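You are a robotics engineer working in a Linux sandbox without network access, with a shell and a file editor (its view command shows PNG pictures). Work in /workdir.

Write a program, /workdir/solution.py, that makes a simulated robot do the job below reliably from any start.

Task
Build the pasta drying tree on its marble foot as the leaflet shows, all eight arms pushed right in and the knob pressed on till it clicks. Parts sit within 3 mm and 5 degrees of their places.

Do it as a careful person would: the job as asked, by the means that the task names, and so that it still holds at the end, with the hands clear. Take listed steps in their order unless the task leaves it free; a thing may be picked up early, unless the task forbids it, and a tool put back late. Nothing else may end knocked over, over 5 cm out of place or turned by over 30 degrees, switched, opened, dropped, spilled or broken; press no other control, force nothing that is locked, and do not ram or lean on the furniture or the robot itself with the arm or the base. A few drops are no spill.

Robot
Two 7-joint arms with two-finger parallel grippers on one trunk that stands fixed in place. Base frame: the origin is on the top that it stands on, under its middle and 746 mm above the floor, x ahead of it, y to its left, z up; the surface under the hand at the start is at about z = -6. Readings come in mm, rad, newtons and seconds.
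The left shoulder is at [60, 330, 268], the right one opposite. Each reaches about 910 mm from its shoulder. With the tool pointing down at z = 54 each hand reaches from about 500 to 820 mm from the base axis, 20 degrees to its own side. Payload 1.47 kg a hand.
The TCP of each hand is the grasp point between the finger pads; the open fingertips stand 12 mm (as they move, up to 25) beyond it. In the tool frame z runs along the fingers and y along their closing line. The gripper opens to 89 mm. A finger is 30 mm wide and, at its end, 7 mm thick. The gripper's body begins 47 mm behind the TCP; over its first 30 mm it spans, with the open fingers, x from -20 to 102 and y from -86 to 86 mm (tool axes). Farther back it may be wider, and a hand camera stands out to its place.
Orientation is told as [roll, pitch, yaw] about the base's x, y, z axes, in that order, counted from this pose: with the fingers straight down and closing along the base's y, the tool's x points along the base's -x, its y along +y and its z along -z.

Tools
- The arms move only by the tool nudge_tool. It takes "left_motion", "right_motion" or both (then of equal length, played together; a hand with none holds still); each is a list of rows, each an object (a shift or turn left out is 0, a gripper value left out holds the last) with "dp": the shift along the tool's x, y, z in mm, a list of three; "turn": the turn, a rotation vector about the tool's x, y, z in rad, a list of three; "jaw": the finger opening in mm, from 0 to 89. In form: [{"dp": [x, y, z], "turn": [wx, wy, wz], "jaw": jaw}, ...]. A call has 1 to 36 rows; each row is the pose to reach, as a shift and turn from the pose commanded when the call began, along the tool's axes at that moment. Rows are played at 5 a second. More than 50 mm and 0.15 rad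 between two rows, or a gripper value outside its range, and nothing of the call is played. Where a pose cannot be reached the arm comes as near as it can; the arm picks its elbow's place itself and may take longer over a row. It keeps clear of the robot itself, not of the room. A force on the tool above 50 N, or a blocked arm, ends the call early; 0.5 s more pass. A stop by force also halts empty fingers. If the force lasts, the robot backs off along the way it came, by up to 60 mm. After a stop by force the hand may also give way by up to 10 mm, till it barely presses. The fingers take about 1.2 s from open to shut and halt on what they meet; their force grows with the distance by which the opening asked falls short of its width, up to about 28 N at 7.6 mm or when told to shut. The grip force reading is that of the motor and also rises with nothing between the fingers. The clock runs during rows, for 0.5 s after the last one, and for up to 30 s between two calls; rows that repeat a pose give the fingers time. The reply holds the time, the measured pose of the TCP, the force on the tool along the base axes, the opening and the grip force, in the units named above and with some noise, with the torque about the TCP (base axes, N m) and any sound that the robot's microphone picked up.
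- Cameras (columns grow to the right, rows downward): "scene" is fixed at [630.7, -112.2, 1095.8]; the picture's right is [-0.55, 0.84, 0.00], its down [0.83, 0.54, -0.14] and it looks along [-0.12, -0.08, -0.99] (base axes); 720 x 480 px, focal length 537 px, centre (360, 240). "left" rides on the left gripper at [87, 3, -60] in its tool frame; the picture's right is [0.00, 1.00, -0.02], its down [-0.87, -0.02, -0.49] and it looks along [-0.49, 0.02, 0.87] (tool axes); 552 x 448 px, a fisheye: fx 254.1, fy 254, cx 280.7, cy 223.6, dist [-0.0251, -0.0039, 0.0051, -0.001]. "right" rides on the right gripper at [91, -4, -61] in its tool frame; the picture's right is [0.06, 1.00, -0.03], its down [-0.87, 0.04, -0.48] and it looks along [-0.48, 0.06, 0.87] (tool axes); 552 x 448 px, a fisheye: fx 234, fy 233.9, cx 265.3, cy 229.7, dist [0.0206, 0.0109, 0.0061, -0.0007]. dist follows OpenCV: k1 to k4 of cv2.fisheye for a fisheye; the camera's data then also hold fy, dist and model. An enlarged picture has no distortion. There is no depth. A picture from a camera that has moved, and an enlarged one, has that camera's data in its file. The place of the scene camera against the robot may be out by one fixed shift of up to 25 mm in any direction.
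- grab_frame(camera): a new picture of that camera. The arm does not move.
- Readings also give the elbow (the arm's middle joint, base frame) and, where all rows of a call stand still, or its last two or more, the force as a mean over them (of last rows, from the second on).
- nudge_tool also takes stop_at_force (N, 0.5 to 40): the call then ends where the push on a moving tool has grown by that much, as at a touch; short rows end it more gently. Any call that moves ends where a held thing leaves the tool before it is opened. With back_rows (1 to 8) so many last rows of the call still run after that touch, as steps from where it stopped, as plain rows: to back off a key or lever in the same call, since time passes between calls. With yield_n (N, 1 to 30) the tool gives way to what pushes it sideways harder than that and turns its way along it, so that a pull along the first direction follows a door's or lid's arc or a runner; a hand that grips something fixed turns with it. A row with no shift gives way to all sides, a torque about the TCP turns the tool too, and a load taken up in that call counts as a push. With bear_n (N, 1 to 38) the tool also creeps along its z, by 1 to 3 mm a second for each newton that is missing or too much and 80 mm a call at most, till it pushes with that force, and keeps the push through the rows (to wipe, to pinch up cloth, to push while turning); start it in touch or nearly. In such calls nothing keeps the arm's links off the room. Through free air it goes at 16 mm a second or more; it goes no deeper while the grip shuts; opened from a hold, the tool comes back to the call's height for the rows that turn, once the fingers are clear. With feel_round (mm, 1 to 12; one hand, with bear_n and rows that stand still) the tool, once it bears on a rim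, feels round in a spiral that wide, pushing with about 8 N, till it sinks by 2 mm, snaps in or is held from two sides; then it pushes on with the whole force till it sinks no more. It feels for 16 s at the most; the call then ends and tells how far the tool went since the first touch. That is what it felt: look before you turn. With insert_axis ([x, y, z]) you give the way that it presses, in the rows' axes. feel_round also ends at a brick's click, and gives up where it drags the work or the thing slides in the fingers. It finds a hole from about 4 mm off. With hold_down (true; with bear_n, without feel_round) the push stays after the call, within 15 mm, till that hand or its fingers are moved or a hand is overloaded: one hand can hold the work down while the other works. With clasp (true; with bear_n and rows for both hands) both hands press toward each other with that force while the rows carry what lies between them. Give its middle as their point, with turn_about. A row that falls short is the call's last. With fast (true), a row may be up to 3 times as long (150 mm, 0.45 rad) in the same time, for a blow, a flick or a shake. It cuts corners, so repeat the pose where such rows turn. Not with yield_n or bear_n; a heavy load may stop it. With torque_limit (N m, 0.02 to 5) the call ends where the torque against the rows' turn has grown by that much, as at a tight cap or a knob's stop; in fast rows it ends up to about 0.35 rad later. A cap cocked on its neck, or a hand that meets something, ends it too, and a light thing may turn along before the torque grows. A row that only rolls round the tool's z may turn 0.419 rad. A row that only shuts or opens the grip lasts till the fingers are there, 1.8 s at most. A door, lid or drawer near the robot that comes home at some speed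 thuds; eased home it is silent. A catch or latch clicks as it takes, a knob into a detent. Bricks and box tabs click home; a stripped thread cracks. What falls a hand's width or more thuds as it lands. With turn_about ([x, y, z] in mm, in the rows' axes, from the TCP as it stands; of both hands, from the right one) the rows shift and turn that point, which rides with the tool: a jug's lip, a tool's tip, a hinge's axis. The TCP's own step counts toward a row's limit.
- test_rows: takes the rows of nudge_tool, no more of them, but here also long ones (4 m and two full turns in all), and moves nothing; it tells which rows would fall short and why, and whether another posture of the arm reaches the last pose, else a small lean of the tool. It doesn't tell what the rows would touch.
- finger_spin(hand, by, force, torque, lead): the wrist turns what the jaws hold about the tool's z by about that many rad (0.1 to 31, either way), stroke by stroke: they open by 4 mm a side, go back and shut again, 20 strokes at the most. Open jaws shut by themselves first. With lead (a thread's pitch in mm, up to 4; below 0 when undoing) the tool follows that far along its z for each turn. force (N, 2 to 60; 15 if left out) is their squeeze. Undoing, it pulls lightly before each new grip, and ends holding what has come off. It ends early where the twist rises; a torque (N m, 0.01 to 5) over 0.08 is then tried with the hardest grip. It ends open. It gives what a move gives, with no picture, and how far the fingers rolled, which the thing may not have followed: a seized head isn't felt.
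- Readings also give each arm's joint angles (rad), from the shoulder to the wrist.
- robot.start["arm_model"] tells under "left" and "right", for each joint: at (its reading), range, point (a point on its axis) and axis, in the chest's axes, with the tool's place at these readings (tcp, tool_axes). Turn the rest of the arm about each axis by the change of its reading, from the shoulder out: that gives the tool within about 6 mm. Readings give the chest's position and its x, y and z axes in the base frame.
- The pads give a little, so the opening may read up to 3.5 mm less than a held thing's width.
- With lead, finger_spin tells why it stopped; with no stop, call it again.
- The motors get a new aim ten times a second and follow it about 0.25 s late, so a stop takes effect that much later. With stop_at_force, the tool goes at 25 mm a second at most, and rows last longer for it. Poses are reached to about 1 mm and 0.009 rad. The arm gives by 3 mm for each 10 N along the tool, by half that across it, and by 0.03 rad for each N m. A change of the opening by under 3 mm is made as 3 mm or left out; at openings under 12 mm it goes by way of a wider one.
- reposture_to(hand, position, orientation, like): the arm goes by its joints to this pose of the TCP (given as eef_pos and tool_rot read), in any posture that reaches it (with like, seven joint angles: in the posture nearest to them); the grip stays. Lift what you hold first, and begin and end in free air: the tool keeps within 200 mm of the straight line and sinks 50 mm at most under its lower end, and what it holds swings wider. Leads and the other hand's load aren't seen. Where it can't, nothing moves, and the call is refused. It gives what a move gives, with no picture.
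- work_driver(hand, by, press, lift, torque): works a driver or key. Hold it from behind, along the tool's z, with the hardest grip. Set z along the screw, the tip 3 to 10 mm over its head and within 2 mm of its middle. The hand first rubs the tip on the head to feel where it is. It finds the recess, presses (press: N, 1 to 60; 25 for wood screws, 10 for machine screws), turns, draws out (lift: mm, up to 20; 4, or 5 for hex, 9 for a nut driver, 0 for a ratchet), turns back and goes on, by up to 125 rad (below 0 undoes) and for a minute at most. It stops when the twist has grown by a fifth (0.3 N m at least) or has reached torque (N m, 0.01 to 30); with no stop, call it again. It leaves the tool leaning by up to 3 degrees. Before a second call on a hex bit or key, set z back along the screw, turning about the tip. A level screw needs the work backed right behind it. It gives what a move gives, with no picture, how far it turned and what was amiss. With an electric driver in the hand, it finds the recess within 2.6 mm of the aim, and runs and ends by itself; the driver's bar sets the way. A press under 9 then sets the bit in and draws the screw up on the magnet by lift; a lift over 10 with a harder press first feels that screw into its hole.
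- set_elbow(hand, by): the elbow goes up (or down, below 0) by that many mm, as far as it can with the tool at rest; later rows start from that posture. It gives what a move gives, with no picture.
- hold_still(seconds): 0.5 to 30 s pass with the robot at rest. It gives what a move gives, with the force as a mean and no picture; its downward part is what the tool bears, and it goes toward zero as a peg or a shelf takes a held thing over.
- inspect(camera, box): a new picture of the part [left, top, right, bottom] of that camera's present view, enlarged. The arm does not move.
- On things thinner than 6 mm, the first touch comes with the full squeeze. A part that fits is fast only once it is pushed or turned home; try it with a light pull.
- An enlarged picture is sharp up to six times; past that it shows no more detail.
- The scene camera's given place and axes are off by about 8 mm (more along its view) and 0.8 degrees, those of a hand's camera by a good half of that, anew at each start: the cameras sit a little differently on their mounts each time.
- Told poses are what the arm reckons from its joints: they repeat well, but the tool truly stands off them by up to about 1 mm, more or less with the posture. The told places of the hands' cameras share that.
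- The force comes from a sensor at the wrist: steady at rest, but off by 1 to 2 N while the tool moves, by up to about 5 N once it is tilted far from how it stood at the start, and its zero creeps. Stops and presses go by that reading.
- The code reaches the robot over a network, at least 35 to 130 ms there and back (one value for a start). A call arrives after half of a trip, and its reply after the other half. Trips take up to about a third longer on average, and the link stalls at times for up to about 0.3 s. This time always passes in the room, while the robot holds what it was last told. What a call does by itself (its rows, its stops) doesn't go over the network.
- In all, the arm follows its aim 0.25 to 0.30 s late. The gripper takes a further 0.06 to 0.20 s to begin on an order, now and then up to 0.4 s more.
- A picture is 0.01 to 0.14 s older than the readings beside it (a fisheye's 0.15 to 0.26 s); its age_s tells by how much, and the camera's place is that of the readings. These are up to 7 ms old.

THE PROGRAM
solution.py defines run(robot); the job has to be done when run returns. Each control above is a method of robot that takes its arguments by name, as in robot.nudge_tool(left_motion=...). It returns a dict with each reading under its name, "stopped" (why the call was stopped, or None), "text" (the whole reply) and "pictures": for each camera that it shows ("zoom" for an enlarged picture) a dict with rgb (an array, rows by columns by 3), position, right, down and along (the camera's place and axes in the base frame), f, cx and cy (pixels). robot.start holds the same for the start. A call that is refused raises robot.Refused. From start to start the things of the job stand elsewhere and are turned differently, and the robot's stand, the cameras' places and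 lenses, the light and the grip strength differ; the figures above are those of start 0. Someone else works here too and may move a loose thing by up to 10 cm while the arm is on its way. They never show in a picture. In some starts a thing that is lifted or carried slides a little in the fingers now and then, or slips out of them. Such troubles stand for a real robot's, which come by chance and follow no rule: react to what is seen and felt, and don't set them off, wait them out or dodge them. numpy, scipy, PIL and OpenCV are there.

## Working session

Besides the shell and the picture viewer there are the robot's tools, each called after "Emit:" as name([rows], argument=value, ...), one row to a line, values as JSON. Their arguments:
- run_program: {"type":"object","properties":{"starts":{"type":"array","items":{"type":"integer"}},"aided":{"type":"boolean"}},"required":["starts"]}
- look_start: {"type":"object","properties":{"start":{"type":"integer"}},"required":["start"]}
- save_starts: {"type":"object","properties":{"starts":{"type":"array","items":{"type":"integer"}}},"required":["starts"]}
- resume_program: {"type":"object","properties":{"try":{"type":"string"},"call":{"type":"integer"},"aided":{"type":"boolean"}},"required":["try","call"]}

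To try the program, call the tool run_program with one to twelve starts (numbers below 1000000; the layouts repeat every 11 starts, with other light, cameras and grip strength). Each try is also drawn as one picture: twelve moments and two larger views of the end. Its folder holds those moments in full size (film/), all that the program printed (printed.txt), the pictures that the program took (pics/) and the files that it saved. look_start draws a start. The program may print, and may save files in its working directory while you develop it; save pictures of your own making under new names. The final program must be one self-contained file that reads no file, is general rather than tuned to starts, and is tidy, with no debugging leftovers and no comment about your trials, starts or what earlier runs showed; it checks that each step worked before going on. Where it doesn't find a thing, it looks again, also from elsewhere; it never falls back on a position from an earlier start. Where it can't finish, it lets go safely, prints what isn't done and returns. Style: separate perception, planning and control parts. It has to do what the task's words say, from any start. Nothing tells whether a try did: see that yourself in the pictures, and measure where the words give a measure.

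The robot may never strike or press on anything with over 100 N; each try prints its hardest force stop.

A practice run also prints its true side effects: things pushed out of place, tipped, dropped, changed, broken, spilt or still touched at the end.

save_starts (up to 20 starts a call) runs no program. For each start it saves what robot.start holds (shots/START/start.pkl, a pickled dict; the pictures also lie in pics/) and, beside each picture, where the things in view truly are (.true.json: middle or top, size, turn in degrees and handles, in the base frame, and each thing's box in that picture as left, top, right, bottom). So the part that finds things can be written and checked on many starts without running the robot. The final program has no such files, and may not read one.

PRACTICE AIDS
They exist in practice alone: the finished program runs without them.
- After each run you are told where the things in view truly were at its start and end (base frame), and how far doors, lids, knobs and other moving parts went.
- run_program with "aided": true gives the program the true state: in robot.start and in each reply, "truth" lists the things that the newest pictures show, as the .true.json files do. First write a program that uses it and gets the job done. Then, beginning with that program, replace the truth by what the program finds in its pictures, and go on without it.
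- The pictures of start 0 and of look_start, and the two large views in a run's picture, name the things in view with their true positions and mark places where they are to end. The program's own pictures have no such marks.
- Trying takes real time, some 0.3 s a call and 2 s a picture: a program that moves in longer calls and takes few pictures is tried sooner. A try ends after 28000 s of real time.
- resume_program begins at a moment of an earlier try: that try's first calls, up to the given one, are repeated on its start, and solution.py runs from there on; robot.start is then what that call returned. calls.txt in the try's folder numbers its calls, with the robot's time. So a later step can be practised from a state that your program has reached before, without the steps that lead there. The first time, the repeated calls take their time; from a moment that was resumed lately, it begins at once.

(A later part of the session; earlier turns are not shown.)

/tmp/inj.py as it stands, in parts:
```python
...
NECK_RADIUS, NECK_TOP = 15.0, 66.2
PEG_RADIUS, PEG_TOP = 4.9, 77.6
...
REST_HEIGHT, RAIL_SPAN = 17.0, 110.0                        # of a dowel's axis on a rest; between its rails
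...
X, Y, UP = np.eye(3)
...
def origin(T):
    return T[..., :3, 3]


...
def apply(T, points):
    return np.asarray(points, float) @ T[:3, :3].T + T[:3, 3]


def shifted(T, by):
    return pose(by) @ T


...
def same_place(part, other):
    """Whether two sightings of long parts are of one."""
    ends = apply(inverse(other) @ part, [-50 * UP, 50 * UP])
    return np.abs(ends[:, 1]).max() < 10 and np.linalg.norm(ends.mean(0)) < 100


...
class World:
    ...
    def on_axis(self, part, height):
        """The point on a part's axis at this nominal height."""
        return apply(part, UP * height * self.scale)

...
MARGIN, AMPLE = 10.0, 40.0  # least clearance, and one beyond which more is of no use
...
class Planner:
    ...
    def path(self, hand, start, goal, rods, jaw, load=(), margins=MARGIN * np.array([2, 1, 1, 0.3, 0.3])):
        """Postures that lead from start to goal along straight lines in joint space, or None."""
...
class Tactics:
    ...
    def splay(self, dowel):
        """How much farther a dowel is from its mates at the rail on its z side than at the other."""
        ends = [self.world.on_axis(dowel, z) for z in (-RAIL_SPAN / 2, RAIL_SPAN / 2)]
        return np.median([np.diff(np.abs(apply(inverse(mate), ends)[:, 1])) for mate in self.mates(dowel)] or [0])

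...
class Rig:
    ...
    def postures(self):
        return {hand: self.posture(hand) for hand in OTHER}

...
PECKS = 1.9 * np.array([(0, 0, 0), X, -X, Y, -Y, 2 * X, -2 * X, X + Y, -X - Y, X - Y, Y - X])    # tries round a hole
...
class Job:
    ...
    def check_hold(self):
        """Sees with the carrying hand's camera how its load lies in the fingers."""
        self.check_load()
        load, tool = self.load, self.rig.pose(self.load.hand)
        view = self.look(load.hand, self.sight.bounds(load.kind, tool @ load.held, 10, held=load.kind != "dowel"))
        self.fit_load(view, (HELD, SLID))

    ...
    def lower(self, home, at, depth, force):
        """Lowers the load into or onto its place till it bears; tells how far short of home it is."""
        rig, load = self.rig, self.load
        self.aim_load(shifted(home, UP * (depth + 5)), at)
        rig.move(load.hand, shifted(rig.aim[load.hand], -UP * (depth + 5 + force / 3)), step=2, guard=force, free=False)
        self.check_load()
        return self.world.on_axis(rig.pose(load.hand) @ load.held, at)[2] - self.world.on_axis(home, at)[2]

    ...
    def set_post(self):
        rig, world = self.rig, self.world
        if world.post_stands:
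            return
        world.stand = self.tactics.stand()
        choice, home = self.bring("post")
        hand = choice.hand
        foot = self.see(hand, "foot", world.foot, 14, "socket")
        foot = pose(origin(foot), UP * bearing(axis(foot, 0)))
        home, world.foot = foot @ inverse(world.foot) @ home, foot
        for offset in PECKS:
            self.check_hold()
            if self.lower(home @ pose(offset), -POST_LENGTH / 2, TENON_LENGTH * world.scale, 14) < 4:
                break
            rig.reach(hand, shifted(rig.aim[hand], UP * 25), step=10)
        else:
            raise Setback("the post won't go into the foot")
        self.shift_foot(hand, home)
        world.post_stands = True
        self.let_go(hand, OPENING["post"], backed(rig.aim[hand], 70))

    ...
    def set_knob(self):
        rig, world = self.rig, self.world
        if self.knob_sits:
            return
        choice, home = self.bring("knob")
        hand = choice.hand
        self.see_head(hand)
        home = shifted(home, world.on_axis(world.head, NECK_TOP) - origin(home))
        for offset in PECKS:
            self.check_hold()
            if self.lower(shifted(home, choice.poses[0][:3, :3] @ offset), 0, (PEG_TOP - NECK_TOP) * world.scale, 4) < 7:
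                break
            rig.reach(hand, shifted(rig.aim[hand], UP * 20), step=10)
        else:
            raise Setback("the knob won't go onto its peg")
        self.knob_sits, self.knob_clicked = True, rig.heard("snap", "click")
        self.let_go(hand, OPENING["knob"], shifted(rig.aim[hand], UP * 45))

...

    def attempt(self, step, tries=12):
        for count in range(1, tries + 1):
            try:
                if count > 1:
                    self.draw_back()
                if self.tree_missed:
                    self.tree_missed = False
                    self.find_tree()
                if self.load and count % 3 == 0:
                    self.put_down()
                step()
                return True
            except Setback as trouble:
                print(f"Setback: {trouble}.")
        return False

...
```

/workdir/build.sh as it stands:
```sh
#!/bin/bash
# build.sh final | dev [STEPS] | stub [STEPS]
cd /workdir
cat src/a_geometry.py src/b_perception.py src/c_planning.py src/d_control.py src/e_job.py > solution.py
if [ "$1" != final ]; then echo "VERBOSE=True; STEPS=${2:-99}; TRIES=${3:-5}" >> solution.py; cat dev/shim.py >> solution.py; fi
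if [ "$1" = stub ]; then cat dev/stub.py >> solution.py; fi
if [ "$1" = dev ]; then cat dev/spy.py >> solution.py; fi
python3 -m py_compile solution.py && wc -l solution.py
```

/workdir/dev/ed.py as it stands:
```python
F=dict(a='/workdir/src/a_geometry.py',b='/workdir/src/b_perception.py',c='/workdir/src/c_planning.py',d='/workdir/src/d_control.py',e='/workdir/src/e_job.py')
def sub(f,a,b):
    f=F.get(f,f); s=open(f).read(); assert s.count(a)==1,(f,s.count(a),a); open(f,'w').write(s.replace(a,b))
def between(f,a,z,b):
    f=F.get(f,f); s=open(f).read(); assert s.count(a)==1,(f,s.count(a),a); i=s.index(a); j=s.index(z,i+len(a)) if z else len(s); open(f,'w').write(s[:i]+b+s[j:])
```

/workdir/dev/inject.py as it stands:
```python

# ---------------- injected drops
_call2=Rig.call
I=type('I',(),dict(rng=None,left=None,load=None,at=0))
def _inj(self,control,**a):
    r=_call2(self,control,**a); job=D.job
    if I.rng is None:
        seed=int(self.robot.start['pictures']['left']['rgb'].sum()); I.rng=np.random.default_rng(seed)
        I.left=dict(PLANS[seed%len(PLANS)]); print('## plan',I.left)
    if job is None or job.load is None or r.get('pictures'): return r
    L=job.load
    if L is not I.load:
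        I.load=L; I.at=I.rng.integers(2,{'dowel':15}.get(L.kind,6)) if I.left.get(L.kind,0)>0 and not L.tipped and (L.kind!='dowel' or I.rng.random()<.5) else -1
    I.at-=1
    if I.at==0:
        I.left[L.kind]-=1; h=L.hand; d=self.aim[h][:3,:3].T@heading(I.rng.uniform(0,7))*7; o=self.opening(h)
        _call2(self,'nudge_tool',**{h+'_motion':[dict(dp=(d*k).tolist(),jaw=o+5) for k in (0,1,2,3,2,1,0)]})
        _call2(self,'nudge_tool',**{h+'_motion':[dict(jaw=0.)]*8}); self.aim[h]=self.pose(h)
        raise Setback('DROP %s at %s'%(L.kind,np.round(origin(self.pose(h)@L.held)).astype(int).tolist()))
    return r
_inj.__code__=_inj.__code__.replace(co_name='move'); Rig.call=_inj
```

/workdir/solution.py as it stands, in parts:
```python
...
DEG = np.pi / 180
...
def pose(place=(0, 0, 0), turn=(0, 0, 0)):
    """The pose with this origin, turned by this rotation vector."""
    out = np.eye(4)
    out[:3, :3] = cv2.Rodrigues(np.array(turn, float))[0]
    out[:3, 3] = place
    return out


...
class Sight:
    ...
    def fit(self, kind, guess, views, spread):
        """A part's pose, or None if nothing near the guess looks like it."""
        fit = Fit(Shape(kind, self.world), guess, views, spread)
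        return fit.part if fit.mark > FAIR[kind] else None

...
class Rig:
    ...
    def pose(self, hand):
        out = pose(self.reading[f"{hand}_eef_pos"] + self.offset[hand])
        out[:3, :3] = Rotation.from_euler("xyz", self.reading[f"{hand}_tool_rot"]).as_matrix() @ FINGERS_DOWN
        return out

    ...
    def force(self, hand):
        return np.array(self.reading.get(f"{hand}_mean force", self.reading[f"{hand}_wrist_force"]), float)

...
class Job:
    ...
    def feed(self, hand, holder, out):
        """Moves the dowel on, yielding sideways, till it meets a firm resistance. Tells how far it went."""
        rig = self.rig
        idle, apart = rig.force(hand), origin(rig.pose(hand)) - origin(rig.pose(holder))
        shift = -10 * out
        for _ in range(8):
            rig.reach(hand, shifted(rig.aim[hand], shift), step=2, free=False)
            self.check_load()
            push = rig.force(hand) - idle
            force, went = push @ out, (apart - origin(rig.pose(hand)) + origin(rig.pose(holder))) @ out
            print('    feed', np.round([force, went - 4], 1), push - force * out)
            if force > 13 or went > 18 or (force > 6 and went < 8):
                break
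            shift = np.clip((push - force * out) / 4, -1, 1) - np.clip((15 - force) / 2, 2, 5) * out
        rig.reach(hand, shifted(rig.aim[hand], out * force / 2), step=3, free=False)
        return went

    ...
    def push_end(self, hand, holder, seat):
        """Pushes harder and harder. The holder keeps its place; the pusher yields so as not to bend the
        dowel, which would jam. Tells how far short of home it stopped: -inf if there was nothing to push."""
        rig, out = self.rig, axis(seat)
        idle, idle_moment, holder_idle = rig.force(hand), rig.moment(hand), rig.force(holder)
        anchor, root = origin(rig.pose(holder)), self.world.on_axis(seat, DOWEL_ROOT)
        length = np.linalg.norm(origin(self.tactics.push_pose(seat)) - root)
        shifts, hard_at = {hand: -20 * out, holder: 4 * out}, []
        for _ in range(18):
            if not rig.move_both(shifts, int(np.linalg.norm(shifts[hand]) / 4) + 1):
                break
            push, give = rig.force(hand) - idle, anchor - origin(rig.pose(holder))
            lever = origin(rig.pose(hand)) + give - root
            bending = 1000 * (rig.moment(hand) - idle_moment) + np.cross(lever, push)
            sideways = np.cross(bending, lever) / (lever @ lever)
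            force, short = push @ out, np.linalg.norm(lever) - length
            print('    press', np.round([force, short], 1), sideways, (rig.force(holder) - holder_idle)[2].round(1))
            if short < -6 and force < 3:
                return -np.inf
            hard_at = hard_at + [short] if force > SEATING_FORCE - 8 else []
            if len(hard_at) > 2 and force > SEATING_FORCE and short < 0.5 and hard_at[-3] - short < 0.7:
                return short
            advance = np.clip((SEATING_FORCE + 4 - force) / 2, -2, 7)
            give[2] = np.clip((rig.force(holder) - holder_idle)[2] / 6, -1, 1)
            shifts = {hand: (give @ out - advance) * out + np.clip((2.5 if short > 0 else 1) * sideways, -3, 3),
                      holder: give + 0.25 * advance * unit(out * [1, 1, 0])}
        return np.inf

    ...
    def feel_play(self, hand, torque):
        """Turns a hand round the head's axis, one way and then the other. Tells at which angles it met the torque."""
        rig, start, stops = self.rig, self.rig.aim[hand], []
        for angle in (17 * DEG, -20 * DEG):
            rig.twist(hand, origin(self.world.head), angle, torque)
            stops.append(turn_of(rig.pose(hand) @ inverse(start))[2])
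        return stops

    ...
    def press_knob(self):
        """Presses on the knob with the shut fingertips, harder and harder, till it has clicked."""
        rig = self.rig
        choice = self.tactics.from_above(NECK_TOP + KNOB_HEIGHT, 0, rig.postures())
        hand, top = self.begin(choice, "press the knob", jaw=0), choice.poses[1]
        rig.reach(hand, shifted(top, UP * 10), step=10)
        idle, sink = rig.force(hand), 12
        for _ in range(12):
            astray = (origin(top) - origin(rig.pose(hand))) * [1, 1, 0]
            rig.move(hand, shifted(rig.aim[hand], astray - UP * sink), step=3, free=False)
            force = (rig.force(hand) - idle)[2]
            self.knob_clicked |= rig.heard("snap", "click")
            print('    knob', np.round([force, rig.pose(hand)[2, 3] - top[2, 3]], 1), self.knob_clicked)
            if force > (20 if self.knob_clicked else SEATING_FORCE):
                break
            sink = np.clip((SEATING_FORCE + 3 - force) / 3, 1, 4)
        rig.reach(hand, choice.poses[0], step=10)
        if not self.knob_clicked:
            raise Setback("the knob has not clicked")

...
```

```bash
cd /workdir && cat src/b_perception.py | tail -n +251
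```

```text
        """Steps of the motion that changes the outline least."""
        if self.shape.kind in LONG:
            return [pose(UP * shift) for shift in np.arange(-24, 25, 1.5)]
        period = {"foot": np.pi / 2, "head": np.pi / 4, "knob": 0}[self.shape.kind]
        return [pose(turn=UP * angle) for angle in np.unique(np.linspace(-period / 2, period / 2, 25))]

    def polish(self, part):
        """Least squares on the nearest edges. The outline may be a hair wider or narrower than the shape's."""
        def misses(change, pairs):
            moved = nudged(self.guess, change[:6] * self.spread)
            return np.concatenate([change] + [
                (((view.project(apply(moved, points)) - pixels) * across).sum(1) + HAIR * zoom * change[6]) * weights
                for view, zoom, points, pixels, across, weights in pairs])

        change = np.r_[self.change(part) / self.spread, 0]
        for slack in (1.8, 1.8, 1.0, 1.0, 0.5):
            pairs = []
            for view, zoom in zip(self.views, self.zooms):
                strokes = self.shape.strokes(part, view, 250)
                drawn = view.project(apply(part, strokes))
                marks, pixels = view.edges.nearest(self.shape.kind, drawn, max(2.0, slack * zoom))
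                pairs.append((view, zoom, strokes[:, 0], pixels, outward(drawn), marks / np.hypot(0.7, 0.25 * zoom)))
            change = least_squares(misses, change, args=[pairs], method="lm", max_nfev=8).x
            part = nudged(self.guess, change[:6] * self.spread)
        return part


def tint(view, weights):
    return np.log(view.picture["rgb"] + np.float32(10)) @ np.float32(weights)


def ring(radius, count=12):
    return radius * np.array([heading(2 * np.pi * k / count)[:2] for k in range(count)])


def row(half_length, y):
    return np.linspace([-half_length, y], [half_length, y], 9)


@dataclass
class Look:
    """How a loose part stands out from above."""
    level: float            # height over the table at which it shows
    weights: tuple          # of log red, green and blue
    on: np.ndarray          # points on it
    off: list               # groups of points off it
    least: float            # contrast that is worth a closer look

    def contrast(self, tint_at):
        on = tint_at(self.on)
        return 0.8 * np.min(on, 0) + 0.2 * np.mean(on, 0) - np.max([np.mean(tint_at(off), 0) for off in self.off], 0)


LOOKS = {
    "foot": Look(FOOT_HEIGHT, (0, 0.5, 0.5), np.vstack([ring(25), ring(48), ring(68)]), [ring(2), ring(108)], -0.25),
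    "post": Look(18, (1.2, 0, -1), np.vstack([row(66, -6), row(66, 6)]), [row(60, -30), row(60, 30)], 0.25),
    "head": Look(42, (1, -1, 0), np.vstack([ring(16), ring(29)]), [ring(68)[:6], ring(68)[6:]], 0.06),
    "dowel": Look(REST_HEIGHT, (1.4, 0.3, -1), row(70, 0), [row(72, -13), row(72, 13), row(98, 0)[::8]], 0.22),
    "knob": Look(18, (-0.7, 1, -0.3), ring(5), [ring(32)[:6], ring(32)[6:]], 0.2)}


class Sight:
    """Finds parts in the pictures of the hand cameras."""

    def __init__(self, world, pictures, tools):
        self.world = world
        self.lenses = {hand: pictures[hand] for hand in tools}
        self.mounts = {}
        for hand, tool in tools.items():
            axes = np.column_stack([pictures[hand][key] for key in ("right", "down", "along")])
            self.mounts[hand] = inverse(tool) @ pose(pictures[hand]["position"], Rotation.from_matrix(axes).as_rotvec())

    def view(self, hand, hands, picture):
        return View(picture, hands[hand][0] @ self.mounts[hand], hands.values())

    def box(self, hand, tool, points):
        """The part of a hand camera's picture that shows the points."""
        view = View(self.lenses[hand], tool @ self.mounts[hand])
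        pixels = view.project(points)
        low = np.clip(pixels.min(0), 0, view.size - 40)
        return [int(edge) for edge in (*low, *np.clip(pixels.max(0), low + 40, view.size))]

    def bounds(self, kind, part, margin, held=False):
        """Points round a part, or round its leading end if it is held."""
        radius, low, high = {"foot": (FOOT_RADIUS, 0, 0), "socket": (FOOT_HOLE, 0, 0),
                             "post": (POST_WIDTH / 2, -90, -35 if held else 90), "head": (DISC_RADIUS, 35, 55),
                             "dowel": (DOWEL_RADIUS, -80, -10 if held else 80),
                             "knob": (KNOB_RADIUS, 0, KNOB_HEIGHT)}[kind]
        s, flat = self.world.scale, kind in ("foot", "socket", "head")
        if kind == "head" and is_tipped(kind, part):
            low, high, flat = 0, PEG_TOP, False
        return apply(part, [heading(k * np.pi / 4) * (radius * s + margin) + UP * (z * s + side * margin * (not flat))
                            for k in range(8) for side, z in ((-1, low), (1, high))])

    def spot(self, kind, view, most):
        """Rough poses in which loose parts of a kind may lie, the likeliest first."""
        look, cell, border = LOOKS[kind], 2.5, 46
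        grid = np.stack(np.meshgrid(np.arange(-290, 1000, cell), np.arange(-720, 740, cell),
                                    self.world.table + look.level, indexing="ij"), -1)[:, :, 0]
        plan = cv2.remap(tint(view, look.weights), np.float32(view.project(grid)), None, cv2.INTER_LINEAR)
        plan, grid = cv2.GaussianBlur(plan, (0, 0), 0.8), grid[border:-border, border:-border]

        def tint_at(angle, points):
            corners = np.rint(points @ pose(turn=UP * angle)[:2, :2].T / cell).astype(int) + border
            return [plan[i:i + grid.shape[0], j:j + grid.shape[1]] for i, j in corners]

        angles = np.arange(0, 180 if kind in LONG else 1, 3) * DEG
        marks = np.array([look.contrast(partial(tint_at, angle)) for angle in angles])
        angles, marks, found = angles[marks.argmax(0)], marks.max(0), []
        height = {"foot": FOOT_HEIGHT, "post": POST_WIDTH / 2, "dowel": REST_HEIGHT - 3}.get(kind, 0)
        while len(found) < most and marks.max() > look.least:
            peak = np.unravel_index(marks.argmax(), marks.shape)
            place = grid[peak] + UP * (height * self.world.scale - look.level)
            if view.shows(grid[peak][None])[0]:
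                found.append(pose_along(place, heading(angles[peak])) if kind in LONG else pose(place))
            near = np.abs(apply(pose(turn=-UP * angles[peak]), grid - place))[..., :2]
            marks[np.all(near < 2 * np.abs(look.on).max(0) + 13, -1)] = -np.inf
        return found

    def fit(self, kind, guess, views, spread):
        """A part's pose, or None if nothing near the guess looks like it."""
        fit = Fit(Shape(kind, self.world), guess, views, spread)
        return fit.part if fit.mark > FAIR[kind] else None

    def fit_loose(self, kind, guess, views):
        """The same for a part that lies on the table or on a rest, or as it has fallen."""
        world, shape = self.world, Shape(kind, self.world)
        fit = Fit(shape, guess, views, {"foot": (12, 12, 20, 1, 1, 9), "dowel": RESTING}.get(kind, LYING))
        if kind in (HULL if world.upset else ROUND) and fit.mark < FAIR[kind] + 0.2:
            others = [Fit(shape, other, views, RESTING) for other in self.tumbles(shape, guess, views)]
            fit = max([fit] + [other for other in others if other.mark > max(fit.mark, 0.5) + 0.05],
                      key=lambda fit: fit.mark)
        part = fit.part
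        if fit.mark < FAIR[kind] or not self.stands_out(kind, part, views[-1]):
            return None
        if kind in LONG:
            return pose_along(origin(part) + UP * max(0, world.table - world.lowest(kind, part)), axis(part))
        return part if tilt_of(part) > 8 * DEG else pose(origin(part), UP * bearing(axis(part, 0)))

    def tumbles(self, shape, guess, views):
        """The likeliest poses of a part that has fallen on the table or the foot, and shows where the guess does."""
        world, kind, eye = self.world, shape.kind, origin(views[-1].camera)
        middle = world.middle(kind, guess)
        turns = (itertools.product(range(-8, 9, 4), range(66, 115, 8)) if kind in LONG else
                 [(yaw, tilt) for tilt in STILL[kind] for yaw in range(0, 360, 12 if tilt % 180 else 360)])
        by_foot = world.foot is not None and np.linalg.norm(middle - origin(world.foot)) < FOOT_RADIUS + 30
        shifts = np.pad(list(itertools.product((0, 3, -3, 6, -6, 9, -9, 13, -13), repeat=2)), [(0, 0), (0, 4)])
        found = []
        for (yaw, tilt), floor in itertools.product(turns, {0, by_foot * FOOT_HEIGHT * world.scale}):
            part = pose(turn=UP * (bearing(axis(guess)) + yaw * DEG)) @ pose(turn=Y * tilt * DEG)
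            part = world.laid(kind, part, np.r_[middle[:2], world.table + floor])
            nearer = (world.middle(kind, part) - middle)[2] / (eye - middle)[2]
            parts = nudged(shifted(part, nearer * (eye - middle) * [1, 1, 0]), shifts)
            marks = likeness(shape, views, parts, 3.0, 60)
            found.append((marks.max(), parts[marks.argmax()]))
        return [part for _, part in sorted(found, key=lambda pair: -pair[0])[:4]]

    def stands_out(self, kind, part, view):
        """Whether a part's colour is found where it seems to lie, and not around it."""
        look = LOOKS[kind]
        place = self.world.middle(kind, part) + 3 * UP if kind in ROUND else origin(part)
        plan, image = pose(place, UP * bearing(axis(part))), tint(view, look.weights)
        on, *off = (np.median(sample(image, view.project(apply(plan, np.pad(points, [(0, 0), (0, 1)])))))
                    for points in (look.on, *look.off))
        return on - max(off) > look.least

    def hunt_foot(self, view):
        """The foot's pose if it is within a hand's width of where it was."""
        for shift in sorted(itertools.product(range(-110, 111, 22), repeat=2), key=np.linalg.norm)[:89]:
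            foot = self.fit("foot", shifted(self.world.foot, [*shift, 0]), [view], LYING)
            if foot is not None:
                return foot
        return None

    def crooked_arms(self, view):
        """The holes whose dowels stand askew to the others."""
        seats = [self.world.seat(hole) for hole in range(8)]
        dowels = [self.fit("dowel", seat, [view], (3, 3, 2, 1.5, 1.5, 3)) for seat in seats]
        skews = {hole: wrap(bearing(axis(dowel)) - bearing(axis(seats[hole])))
                 for hole, dowel in enumerate(dowels) if dowel is not None}
        print('    skews', {hole: round(skew / DEG, 1) for hole, skew in skews.items()})
        return {hole for hole, skew in skews.items() if abs(skew - np.median([*skews.values()])) > DOWEL_PLAY / 2}

    def rest_stayed(self, dowel, before, after):
        """Whether the wood beside a dowel looks the same after the dowel has been lifted."""
        cells = [(x, side * y, 0) for x in range(-80, 81, 2) for y in range(16, 70, 2) for side in (1, -1)]
        points = apply(pose([*origin(dowel)[:2], self.world.table + 12], UP * bearing(axis(dowel))), cells)
        points = points[before.shows(points) & after.shows(points)]
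        tints = [sample(cv2.GaussianBlur(tint(view, (1, 0, -1)), (0, 0), 7), view.project(points))
                 for view in (before, after)]
        self.debug = np.corrcoef(tints)[0, 1], np.std(tints[0])
        return np.std(tints[0]) < 0.03 or np.corrcoef(tints)[0, 1] > 0.55

    def calibrate(self, looks):
        """From looks at the foot, each a hand and its view: where the foot is, the kit's size and how the
        cameras sit on the hands. Gives how far each hand stands from where it reads, or None."""
        world, hands = self.world, list(self.mounts)
        fits = [(hand, Fit(Shape("foot", world), world.foot, [view], ANYWHERE)) for hand, view in looks]
        fits = [(hands.index(hand), fit.views[0].camera, fit.part) for hand, fit in fits if fit.mark > FAIR["foot"]]

        def misses(guess):
            foot, growth = world.foot @ pose(guess[:3], UP * guess[3]), 1 + guess[4]
            errors = guess[5:].reshape(2, 3, 3)
            out = [errors.ravel()]
            for hand, camera, part in fits:
                shift, turn, offset = errors[hand] * MOUNT_ERRORS
                seen = inverse(camera) @ part
                seen[:3, 3] *= growth
                miss = inverse(foot) @ shifted(camera @ pose(shift, turn) @ seen, offset)
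                out += [origin(miss) / (0.2 + np.linalg.norm(origin(seen)) / 700),
                        axis(miss)[:2] / (0.4 * DEG), [wrap(bearing(axis(miss, 0)), np.pi / 2) / (0.5 * DEG)]]
            return np.concatenate(out)

        solved = least_squares(misses, np.zeros(23), loss="soft_l1", x_scale="jac")
        self.debug = solved, fits
        agree = [fit[0] for fit, miss in zip(fits, solved.fun[18:].reshape(-1, 6)) if np.abs(miss[:3]).max() < 4]
        if min(agree.count(0), agree.count(1)) < 3:
            return None
        world.foot = world.foot @ pose(solved.x[:3], UP * solved.x[3])
        world.scale *= 1 + solved.x[4]
        world.table = world.on_axis(world.foot, -FOOT_HEIGHT)[2]
        errors = dict(zip(hands, solved.x[5:].reshape(2, 3, 3) * MOUNT_ERRORS))
        for hand in hands:
            self.mounts[hand] = self.mounts[hand] @ pose(*errors[hand][:2])
        return {hand: errors[hand][2] for hand in hands}
```

```bash
cd /workdir && cat dev/shim.py dev/spy.py rep.sh; sed -n '/    def fitting/,$p' src/c_planning.py
```

```text
# ---------------- dev shim
import pickle as _pk, time as _tm, traceback as _tb, sys as _sys
np.set_printoptions(precision=1,suppress=True,linewidth=220)
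D=type('D',(),dict(n=0,truth=[],log=[],t0=_tm.time(),job=None))
_call=Rig.call
def call(self,control,**a):
    try: r=_call(self,control,**a)
    except Setback:
        print('   . REFUSED',control,{k:np.round(v,2).tolist() for k,v in a.items() if k in('position','orientation','like')},self.posture(a['hand']).tolist() if 'hand' in a else ''); raise
    D.n+=1
    if r.get('pictures'):
        for k,p in r['pictures'].items(): p['n']=D.n; p['name']=k; p['truth']=r.get('truth')
        if r.get('truth'): D.truth=r['truth']
    elif VERBOSE:
        f=_sys._getframe(1)
        while f.f_code.co_name in('move','reach','travel','go','grip','move_both','begin'): f=f.f_back
        for h in [h for h in OTHER if h+'_motion' in a or a.get('hand')==h]:
            ex=[x[:150] for x in r['text'].split('\n') if not x.startswith(('left_','right_','chest','time','head pan')) and 'joints allow' not in x]
            print('   .',D.n,f.f_code.co_name,control[:3],h[0],r['time'],np.array(r[h+'_eef_pos']),'F',self.force(h),'M',r[h+'_moment'],'o',r[h+'_opening'],('dq %.2f'%np.abs(self.posture(h)-a['like']).max()) if 'like' in a else '',ex or '')
    return r
Rig.call=call
NAMES={'foot':'marble foot','socket':'marble foot','post':'square post','head':'round head','dowel':'dowel arm','knob':'green knob'}
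def true_pose(kind,t,w,guess=None):
    c=np.array(t['centre'],float); y=t['yaw']*DEG; s=w.scale
    def near(y,per): return y if guess is None else bearing(axis(guess,0))+wrap(y-bearing(axis(guess,0)),per)
    if kind in('foot','socket'): return pose([c[0],c[1],(c[2]+13*s+t['foot_top_z'][1])/2],UP*near(y,np.pi/2))
    if kind=='head': return pose(c-UP*38.5*s,UP*near(y,np.pi/4))
    if kind=='knob': return pose(c-UP*14.5*s,UP*near(0,1e-6))
    if kind=='post' and (t['tilt']<30 or t['tilt']>150): return pose(c,UP*near(y,np.pi/2))
    d=heading(y+(np.pi/2 if kind=='post' else 0))
    if guess is not None and d@axis(guess)<0: d=-d
    return pose_along(c,d)
def vmeta(v): return dict(n=v.picture['n'],name=v.picture['name'],camera=v.camera,hands=list(v.hands),truth=v.picture['truth'])
def wmeta(w): return _pk.loads(_pk.dumps(vars(w)))
def state(job): return _pk.loads(_pk.dumps(dict(world=vars(job.world),mounts=job.sight.mounts,offset=job.rig.offset,aim=job.rig.aim,call=D.n)))
def run(robot):
    job=D.job=Job(robot)
    try:
        for k,(name,step) in enumerate(job.steps()[:STEPS]):
            print('##',name.replace(' ','_'),'call',D.n,'t',job.rig.reading['time'],'real',int(_tm.time()-D.t0))
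            D.log.append(dict(f='state',step=k,views=[],**state(job)))
            if not job.attempt(step,TRIES): print('GAVE UP'); break
        else:
            if STEPS>20: job.attempt(job.leave)
    except Exception: print(_tb.format_exc()[-1500:])
    try: D.log.append(dict(f='end',views=[],truth=sum([robot.grab_frame(camera=c).get('truth') or [] for c in('scene','left','right')],[]),world=wmeta(job.world)))
    except Exception: pass
    _pk.dump(D.log,open('log.pkl','wb'))
    print(' '*2000+'\n'+'## end call',D.n,'t',job.rig.reading['time'],'real',int(_tm.time()-D.t0),'cpu',int(_tm.process_time()),'filled',len(job.world.filled))

# ---------------- spy
_Fit=Fit.__init__
def _fit(self,shape,guess,views,spread):
    _Fit(self,shape,guess,views,spread)
    f=_sys._getframe(1)
    while f.f_code.co_name in('fit','fit_loose','see','<listcomp>','fit_load'): f=f.f_back
    who=f.f_code.co_name; w=D.job.world; k=shape.kind; err=''
    held=who in('check_hold','sight_dowel'); tool=D.job.rig.pose(D.job.load.hand) if held else f.f_locals['tool'] if who=='misalignment' else np.eye(4)
    P=tool@self.part
    ts=[t for t in views[-1].picture.get('truth') or [] if t['name']==NAMES[k]]
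    if ts:
        mid=w.on_axis(P,{'foot':-13,'head':38.5,'knob':14.5}.get(k,0))
        t=min(ts,key=lambda t:np.linalg.norm(mid-t['centre'])); T=true_pose(k,t,w,P)
        up=k in('foot','head') or k=='post' and abs(P[2,2])>.8
        err='err %s yaw %.1f tilt %.1f/%s'%(mid-t['centre'],wrap(bearing(axis(P,0 if up else 2))-bearing(axis(T,0 if up else 2)))/DEG,np.degrees(np.arccos(np.clip(P[2,2],-1,1))),t['tilt'])
    c=inverse(guess)@self.part
    print('  fit',who,k,'n',[v.picture['n'] for v in views],'mark %.2f'%self.mark,'at',origin(P),'moved',origin(self.part)-origin(guess),turn_of(c)/DEG,err)
    D.log.append(dict(f='fit',who=who,kind=k,guess=guess.copy(),part=self.part.copy(),mark=self.mark,spread=spread,views=[vmeta(v) for v in views],world=wmeta(w),tool=tool))
Fit.__init__=_fit
def _wrap(name,show):
    fn=getattr(Sight,name)
    def g(self,*a):
        self.debug=None; w=wmeta(self.world); m=dict(self.mounts); r=fn(self,*a); show(self,r,w,m,*a); return r
    g.__code__=g.__code__.replace(co_name=name); setattr(Sight,name,g)
_wrap('fit_loose',lambda S,r,w,m,k,*a: r is not None and print('  fit   found',k,origin(r),'tilt %.0f'%(tilt_of(r)/DEG)))
def _rs(S,r,w,m,d,a,b):
    f=lambda v:[(t['centre'],t['yaw'],t['tilt']) for t in v.picture['truth'] or [] if 'rest' in t['name'] and np.linalg.norm(t['centre']-origin(d))<120]
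    if not r or D.job.tactics.is_jammed(d): print('lift',origin(d),f(a),f(b))
    print('  rest',r,'%.2f %.2f'%S.debug); D.log.append(dict(f='rest',part=d.copy(),views=[vmeta(a),vmeta(b)],world=w))
_wrap('rest_stayed',_rs)
_wrap('spot',lambda S,r,w,m,k,v,n: D.log.append(dict(f='spot',kind=k,views=[vmeta(v)],world=w,found=r)))
def _cal(S,r,w0,m,looks):
    D.log.append(dict(f='calibrate',views=[vmeta(v) for h,v in looks],who=[h for h,v in looks],world=w0,mounts=m))
    w=S.world; sol,fits=S.debug
    ts=[t for h,v in looks for t in v.picture['truth'] or [] if t['name']=='marble foot']
    print('calib',len(fits),'of',len(looks),'foot',origin(w.foot),'table %.1f D %.1f'%(w.table,170*w.scale),[(t['centre'],t['foot_top_z'],t['size'][0]) for t in ts[:1]],'rms',np.sqrt((sol.fun[18:].reshape(-1,6)**2).mean(0)))
    print('  fit  mounts',(sol.x[5:].reshape(2,3,3)*[[4],[.4],[.6]]).ravel().round(1))
_wrap('calibrate',_cal)
#!/bin/bash
for r in "$@"; do echo -n "=== ${r:5}"; grep -a "^## \|^Setback\|^lift\|^  rest False\|GAVE\|Error\|REFUSED" $r/printed.txt | sed 's/^   . REFUSED.*/REFUSED/' | cut -c1-150 | uniq -c | awk '$2=="##"{step=$3"("$5")"; next}{n=$1; $1=""; if(step){printf "\n %s",step; step=""}; printf " |%s%s",$0,(n>1?" x"n:"")}END{print ""}' | sed 's/Setback: //g; s/\.0\b//g'; done
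    def fitting(self, hand, hole, held=None):
        """Ways for one hand to fit the dowel that it holds, or else only to push the one in the hole, and
        for the other hand to hold the head by its neck."""
        seat = self.world.seat(hole)
        pushing = [self.push_pose(seat @ pose(UP * out)) for out in (22, 0)]
        carried = ([shifted(pushing[0], UP * 50)] if held is None else
                   [seat @ pose(UP * out) @ inverse(held) for out in (70, 10)])
        fits = [self.planner.rate(hand, [(carried + pushing, 0, hole)], 21, without="tree", swings=[swing])[0]
                for swing in SWINGS[:3]]
        return self.with_holder(fits, bearing(axis(seat)) + np.array([85, -85]) * DEG)

    def with_holder(self, choices, azimuths):
        """The best of one hand's choices with the other hand on the head's neck, and the way for that hand."""
        holds = [([shifted(grip, UP * 55), grip], 0, None) for grip in map(self.neck_grip, azimuths)]
        pair = Choice(-np.inf), None
        for choice in ranked(choices):
            if choice.mark > pair[0].mark:
                rods = np.vstack([self.planner.arm_rods(choice.hand, posture, 12) for posture in choice.postures])
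                hold = best(self.planner.rate(OTHER[choice.hand], holds, 36, rods, without="tree"))
                if hold.mark > pair[0].mark:
                    pair = replace(choice, mark=min(choice.mark, hold.mark)), hold
        return pair

    def root_grip(self, hole, side):
        dowel = self.world.seat(hole)
        return backed(tool_pose(self.world.on_axis(dowel, -22), bearing(side * axis(dowel))), 8)

    def turnings(self, holes, angles, hands=tuple(OTHER)):
        """Ways to grip the dowel in one of the holes at its root and to swing it round the post to these angles."""
        options = []
        for hole, side in itertools.product(holes, (1, -1)):
            path = [turned(self.root_grip(hole, side), origin(self.world.head), angle) for angle in angles]
            options.append(([shifted(path[0], UP * 50), *path, shifted(path[-1], UP * 50)], 0, (hole, side)))
        return [choice for hand in hands for choice in self.planner.rate(hand, options, PEEPING, without="tree")]

    def turning(self, angle, hands):
        return best(self.turnings(self.world.filled, np.linspace(0, angle + np.sign(angle) * TURN_LAG, 5), hands))

    def open_holes(self):
        """The holes whose turn it is: first those along the post's faces, then those between."""
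        empty = [hole for hole in range(8) if hole not in self.world.filled]
        return [hole for hole in empty if hole % 2 == 0] or empty

    def next_arm(self):
        """How far to turn the tree first, and which dowel to take then with which hand. A jammed one comes
        first, while there is room for both hands at its rest."""
        world = self.world
        dowels = sorted(world.loose["dowel"], key=lambda dowel: np.linalg.norm((origin(dowel) - origin(world.head))[:2]))

        def offers(dowels, allowance):
            for rank, dowel in enumerate(dowels):
                for taking in self.takings("dowel", dowel, OTHER)[:8] if 4 * rank < allowance() - 3 else ():
                    yield 4 * rank + 100 + AMPLE - taking.mark, taking.hand, taking.option, dowel

        with suppress(Setback):
            return self.best_turn(OTHER, partial(offers, [dowel for dowel in dowels if self.is_jammed(dowel)]))
        return self.best_turn(OTHER, partial(offers, dowels))

    def turn_for(self, hand, held):
        """How far the other hand is to turn the tree for a dowel that is in hand."""
        return self.best_turn([OTHER[hand]], lambda allowance: [(0, hand, held, None)])[0]

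    def best_turn(self, turners, offers):
        """The cheapest turn of the tree, hand and dowel among offers of (cost, hand, pose in it, dowel)."""
        world, head = self.world, self.world.head
        least, plan, unease = 200, None, {}
        for steps in sorted(range(-12, 13), key=abs):
            angle, effort = steps * 15 * DEG, 12 + abs(steps) if steps else 0
            if effort > least - 3 or (steps and self.turning(angle, turners).mark < 0):
                continue
            with world.supposing(head=turned(head, origin(head), angle)):
                for cost, hand, held, dowel in offers(lambda: least - effort):
                    for hole in self.open_holes() if effort + cost < least else ():
                        key = (hand, (3 * hole + steps) % 24, *np.round(turn_of(held), 1), round(held[0, 3] / 10))
                        if key not in unease:
                            unease[key] = 2 * max(0, EASY - self.fitting(hand, hole, held)[0].mark)
                        if effort + cost + unease[key] < least:
                            least, plan = effort + cost + unease[key], (angle, hand, dowel)
        if plan is None:
            raise Setback("no dowel can be brought to a hole")
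        return plan
```

```bash
cd /workdir && export OMP_NUM_THREADS=1 OPENBLAS_NUM_THREADS=1 && cat > dev/patch.py <<'E'
# adds debugging lines to a dev build
s=open('/workdir/solution.py').read()
def before(anchor,line):
    global s
    if s.count(anchor)!=1: print('patch: anchor',s.count(anchor),anchor); return
    i=s.index(anchor); j=s.rfind('\n',0,i)+1; pad=s[j:i]; pad=pad[:len(pad)-len(pad.lstrip())]
    s=s[:j]+pad+line+'\n'+s[j:]
before("if force > 13 or went > 18","print('    feed', np.round([force, went - 4], 1), push - force * out)")
before("if short < -6 and force < 3","print('    press', np.round([force, short], 1), sideways, (rig.force(holder) - holder_idle)[2].round(1))")
before("return stops","print('    stops', np.degrees(stops))")
before("if force > (20 if self.knob_clicked","print('    knob', np.round([force, rig.pose(hand)[2, 3] - top[2, 3]], 1), self.knob_clicked)")
before("return {hole for hole, skew in skews","print('    skews', {hole: round(float(skew / DEG), 1) for hole, skew in skews.items()})")
before("return np.std(tints[0]) < 0.03","self.debug = np.corrcoef(tints)[0, 1], np.std(tints[0])")
before("agree = [fit[0] for fit","self.debug = solved, fits")
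open('/workdir/solution.py','w').write(s)
E
sed -i "/print('    /d; /self\.debug = /d" src/*.py
sed -i 's|^if \[ "$1" != final \]; then echo|if [ "$1" != final ]; then python3 dev/patch.py; echo|' build.sh
./build.sh final; python3 -m pyflakes solution.py 2>&1 | head; awk 'length>120{print FILENAME":"FNR": "length": "$0}' src/*.py; grep -n "print(" solution.py
python3 - <<'E'
import ast,re
s=open('solution.py').read(); t=ast.parse(s)
names=set()
for n in ast.walk(t):
    if isinstance(n,(ast.FunctionDef,ast.ClassDef)): names.add(n.name)
    if isinstance(n,ast.Name) and isinstance(n.ctx,ast.Store): names.add(n.id)
    if isinstance(n,ast.alias): names.add(n.asname or n.name)
    if isinstance(n,ast.Attribute) and isinstance(n.ctx,ast.Store): names.add(n.attr)
print([n for n in names if len(re.findall(r'\b%s\b'%n,s))<2])
for f in ast.walk(t):
    if isinstance(f,ast.FunctionDef):
        st={n.id for n in ast.walk(f) if isinstance(n,ast.Name) and isinstance(n.ctx,ast.Store)}|{a.arg for a in f.args.args}
        ld={n.id for n in ast.walk(f) if isinstance(n,ast.Name) and isinstance(n.ctx,ast.Load)}
        if st-ld-{'_'}: print(f.name,st-ld-{'_'})
E
```

```text
2266 solution.py
python3.13: No module named pyflakes
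src/b_perception.py:26: 121:         self.rings = apply(frame, radii[:, None, None] * np.pad(section, [(0, 0), (0, 1)]) + heights[:, None, None] * UP)
src/c_planning.py:364: 124:         return bool(self.path(choice.hand, self.rest[choice.hand], choice.postures[0], rods, jaw, margins=[2 * MARGIN] * 2))
src/c_planning.py:585: 121:         gone = [seen for seen in world.seen_dowels if not any(same_place(seen, loose) for loose in world.loose["dowel"])]
src/c_planning.py:604: 125:         pinched, free = (self.world.on_axis(dowel, np.copysign(RAIL_SPAN / 2, self.splay(dowel)) * side) for side in (-1, 1))
src/c_planning.py:644: 123:         spots = np.array(list(itertools.product(*map(np.arange, outline.min(0), outline.max(0), (30, 30)), [world.table])))
src/c_planning.py:737: 121:         dowels = sorted(world.loose["dowel"], key=lambda dowel: np.linalg.norm((origin(dowel) - origin(world.head))[:2]))
src/e_job.py:619: 121:             if self.lower(shifted(home, choice.poses[0][:3, :3] @ offset), 0, (PEG_TOP - NECK_TOP) * world.scale, 4) < 7:
2241:                print(f"Setback: {trouble}.")
2264:        print("Not done:", ", ".join(name for name, _ in steps))
['run']
```

```bash
cd /workdir && export OMP_NUM_THREADS=1 OPENBLAS_NUM_THREADS=1 && python3 - <<'E'
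import sys; sys.path.insert(0,'dev')
from ed import *
sub('b','''        self.rings = apply(frame, radii[:, None, None] * np.pad(section, [(0, 0), (0, 1)]) + heights[:, None, None] * UP)
''','''        section = np.pad(section, [(0, 0), (0, 1)])
        self.rings = apply(frame, radii[:, None, None] * section + heights[:, None, None] * UP)
''')
sub('c','''        return bool(self.path(choice.hand, self.rest[choice.hand], choice.postures[0], rods, jaw, margins=[2 * MARGIN] * 2))
''','''        hand = choice.hand
        return bool(self.path(hand, self.rest[hand], choice.postures[0], rods, jaw, margins=[2 * MARGIN] * 2))
''')
sub('c','''        world = self.world
        gone = [seen for seen in world.seen_dowels if not any(same_place(seen, loose) for loose in world.loose["dowel"])]
        return [other for other in world.loose["dowel"] + gone if other[2, 3] - world.table > 9
''','''        world, loose = self.world, self.world.loose["dowel"]
        gone = [seen for seen in world.seen_dowels if not any(same_place(seen, other) for other in loose)]
        return [other for other in loose + gone if other[2, 3] - world.table > 9
''')
sub('c','''        pinched, free = (self.world.on_axis(dowel, np.copysign(RAIL_SPAN / 2, self.splay(dowel)) * side) for side in (-1, 1))
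''','''        rail = np.copysign(RAIL_SPAN / 2, self.splay(dowel))
        pinched, free = self.world.on_axis(dowel, -rail), self.world.on_axis(dowel, rail)
''')
sub('c','''        spots = np.array(list(itertools.product(*map(np.arange, outline.min(0), outline.max(0), (30, 30)), [world.table])))
''','''        xs, ys = map(np.arange, outline.min(0), outline.max(0), (30, 30))
        spots = np.array(list(itertools.product(xs, ys, [world.table])))
''')
sub('c','''        world = self.world
        dowels = sorted(world.loose["dowel"], key=lambda dowel: np.linalg.norm((origin(dowel) - origin(world.head))[:2]))
''','''        tree = origin(self.world.head)
        dowels = sorted(self.world.loose["dowel"], key=lambda dowel: np.linalg.norm((origin(dowel) - tree)[:2]))
''')
sub('e','''        home = shifted(home, world.on_axis(world.head, NECK_TOP) - origin(home))
        for offset in PECKS:
            self.check_hold()
            if self.lower(shifted(home, choice.poses[0][:3, :3] @ offset), 0, (PEG_TOP - NECK_TOP) * world.scale, 4) < 7:
''','''        home = shifted(home, world.on_axis(world.head, NECK_TOP) - origin(home))
        for offset in PECKS @ choice.poses[0][:3, :3].T:
            self.check_hold()
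            if self.lower(shifted(home, offset), 0, (PEG_TOP - NECK_TOP) * world.scale, 4) < 7:
''')
sub('e','''    def attempt(self, step, tries=12):
        for count''','''    def attempt(self, step, tries=12):
        """Tries a step till it has worked. A fit or a plan that comes to nothing counts as a setback, too."""
        for count''')
sub('e','''            except Setback as trouble:
                print(f"Setback: {trouble}.")''','''            except (Setback, ValueError, LookupError) as trouble:
                print(f"Setback: {trouble}.")''')
E
./build.sh dev 99 8; echo "PLANS=[dict(head=3,knob=2),dict(dowel=4,knob=2),dict(post=2,head=1,dowel=2,knob=2)]" >> solution.py; cat dev/inject.py >> solution.py; cp solution.py /tmp/inj.py; ./build.sh dev 99 12
```

```text
2368 solution.py
2368 solution.py
```

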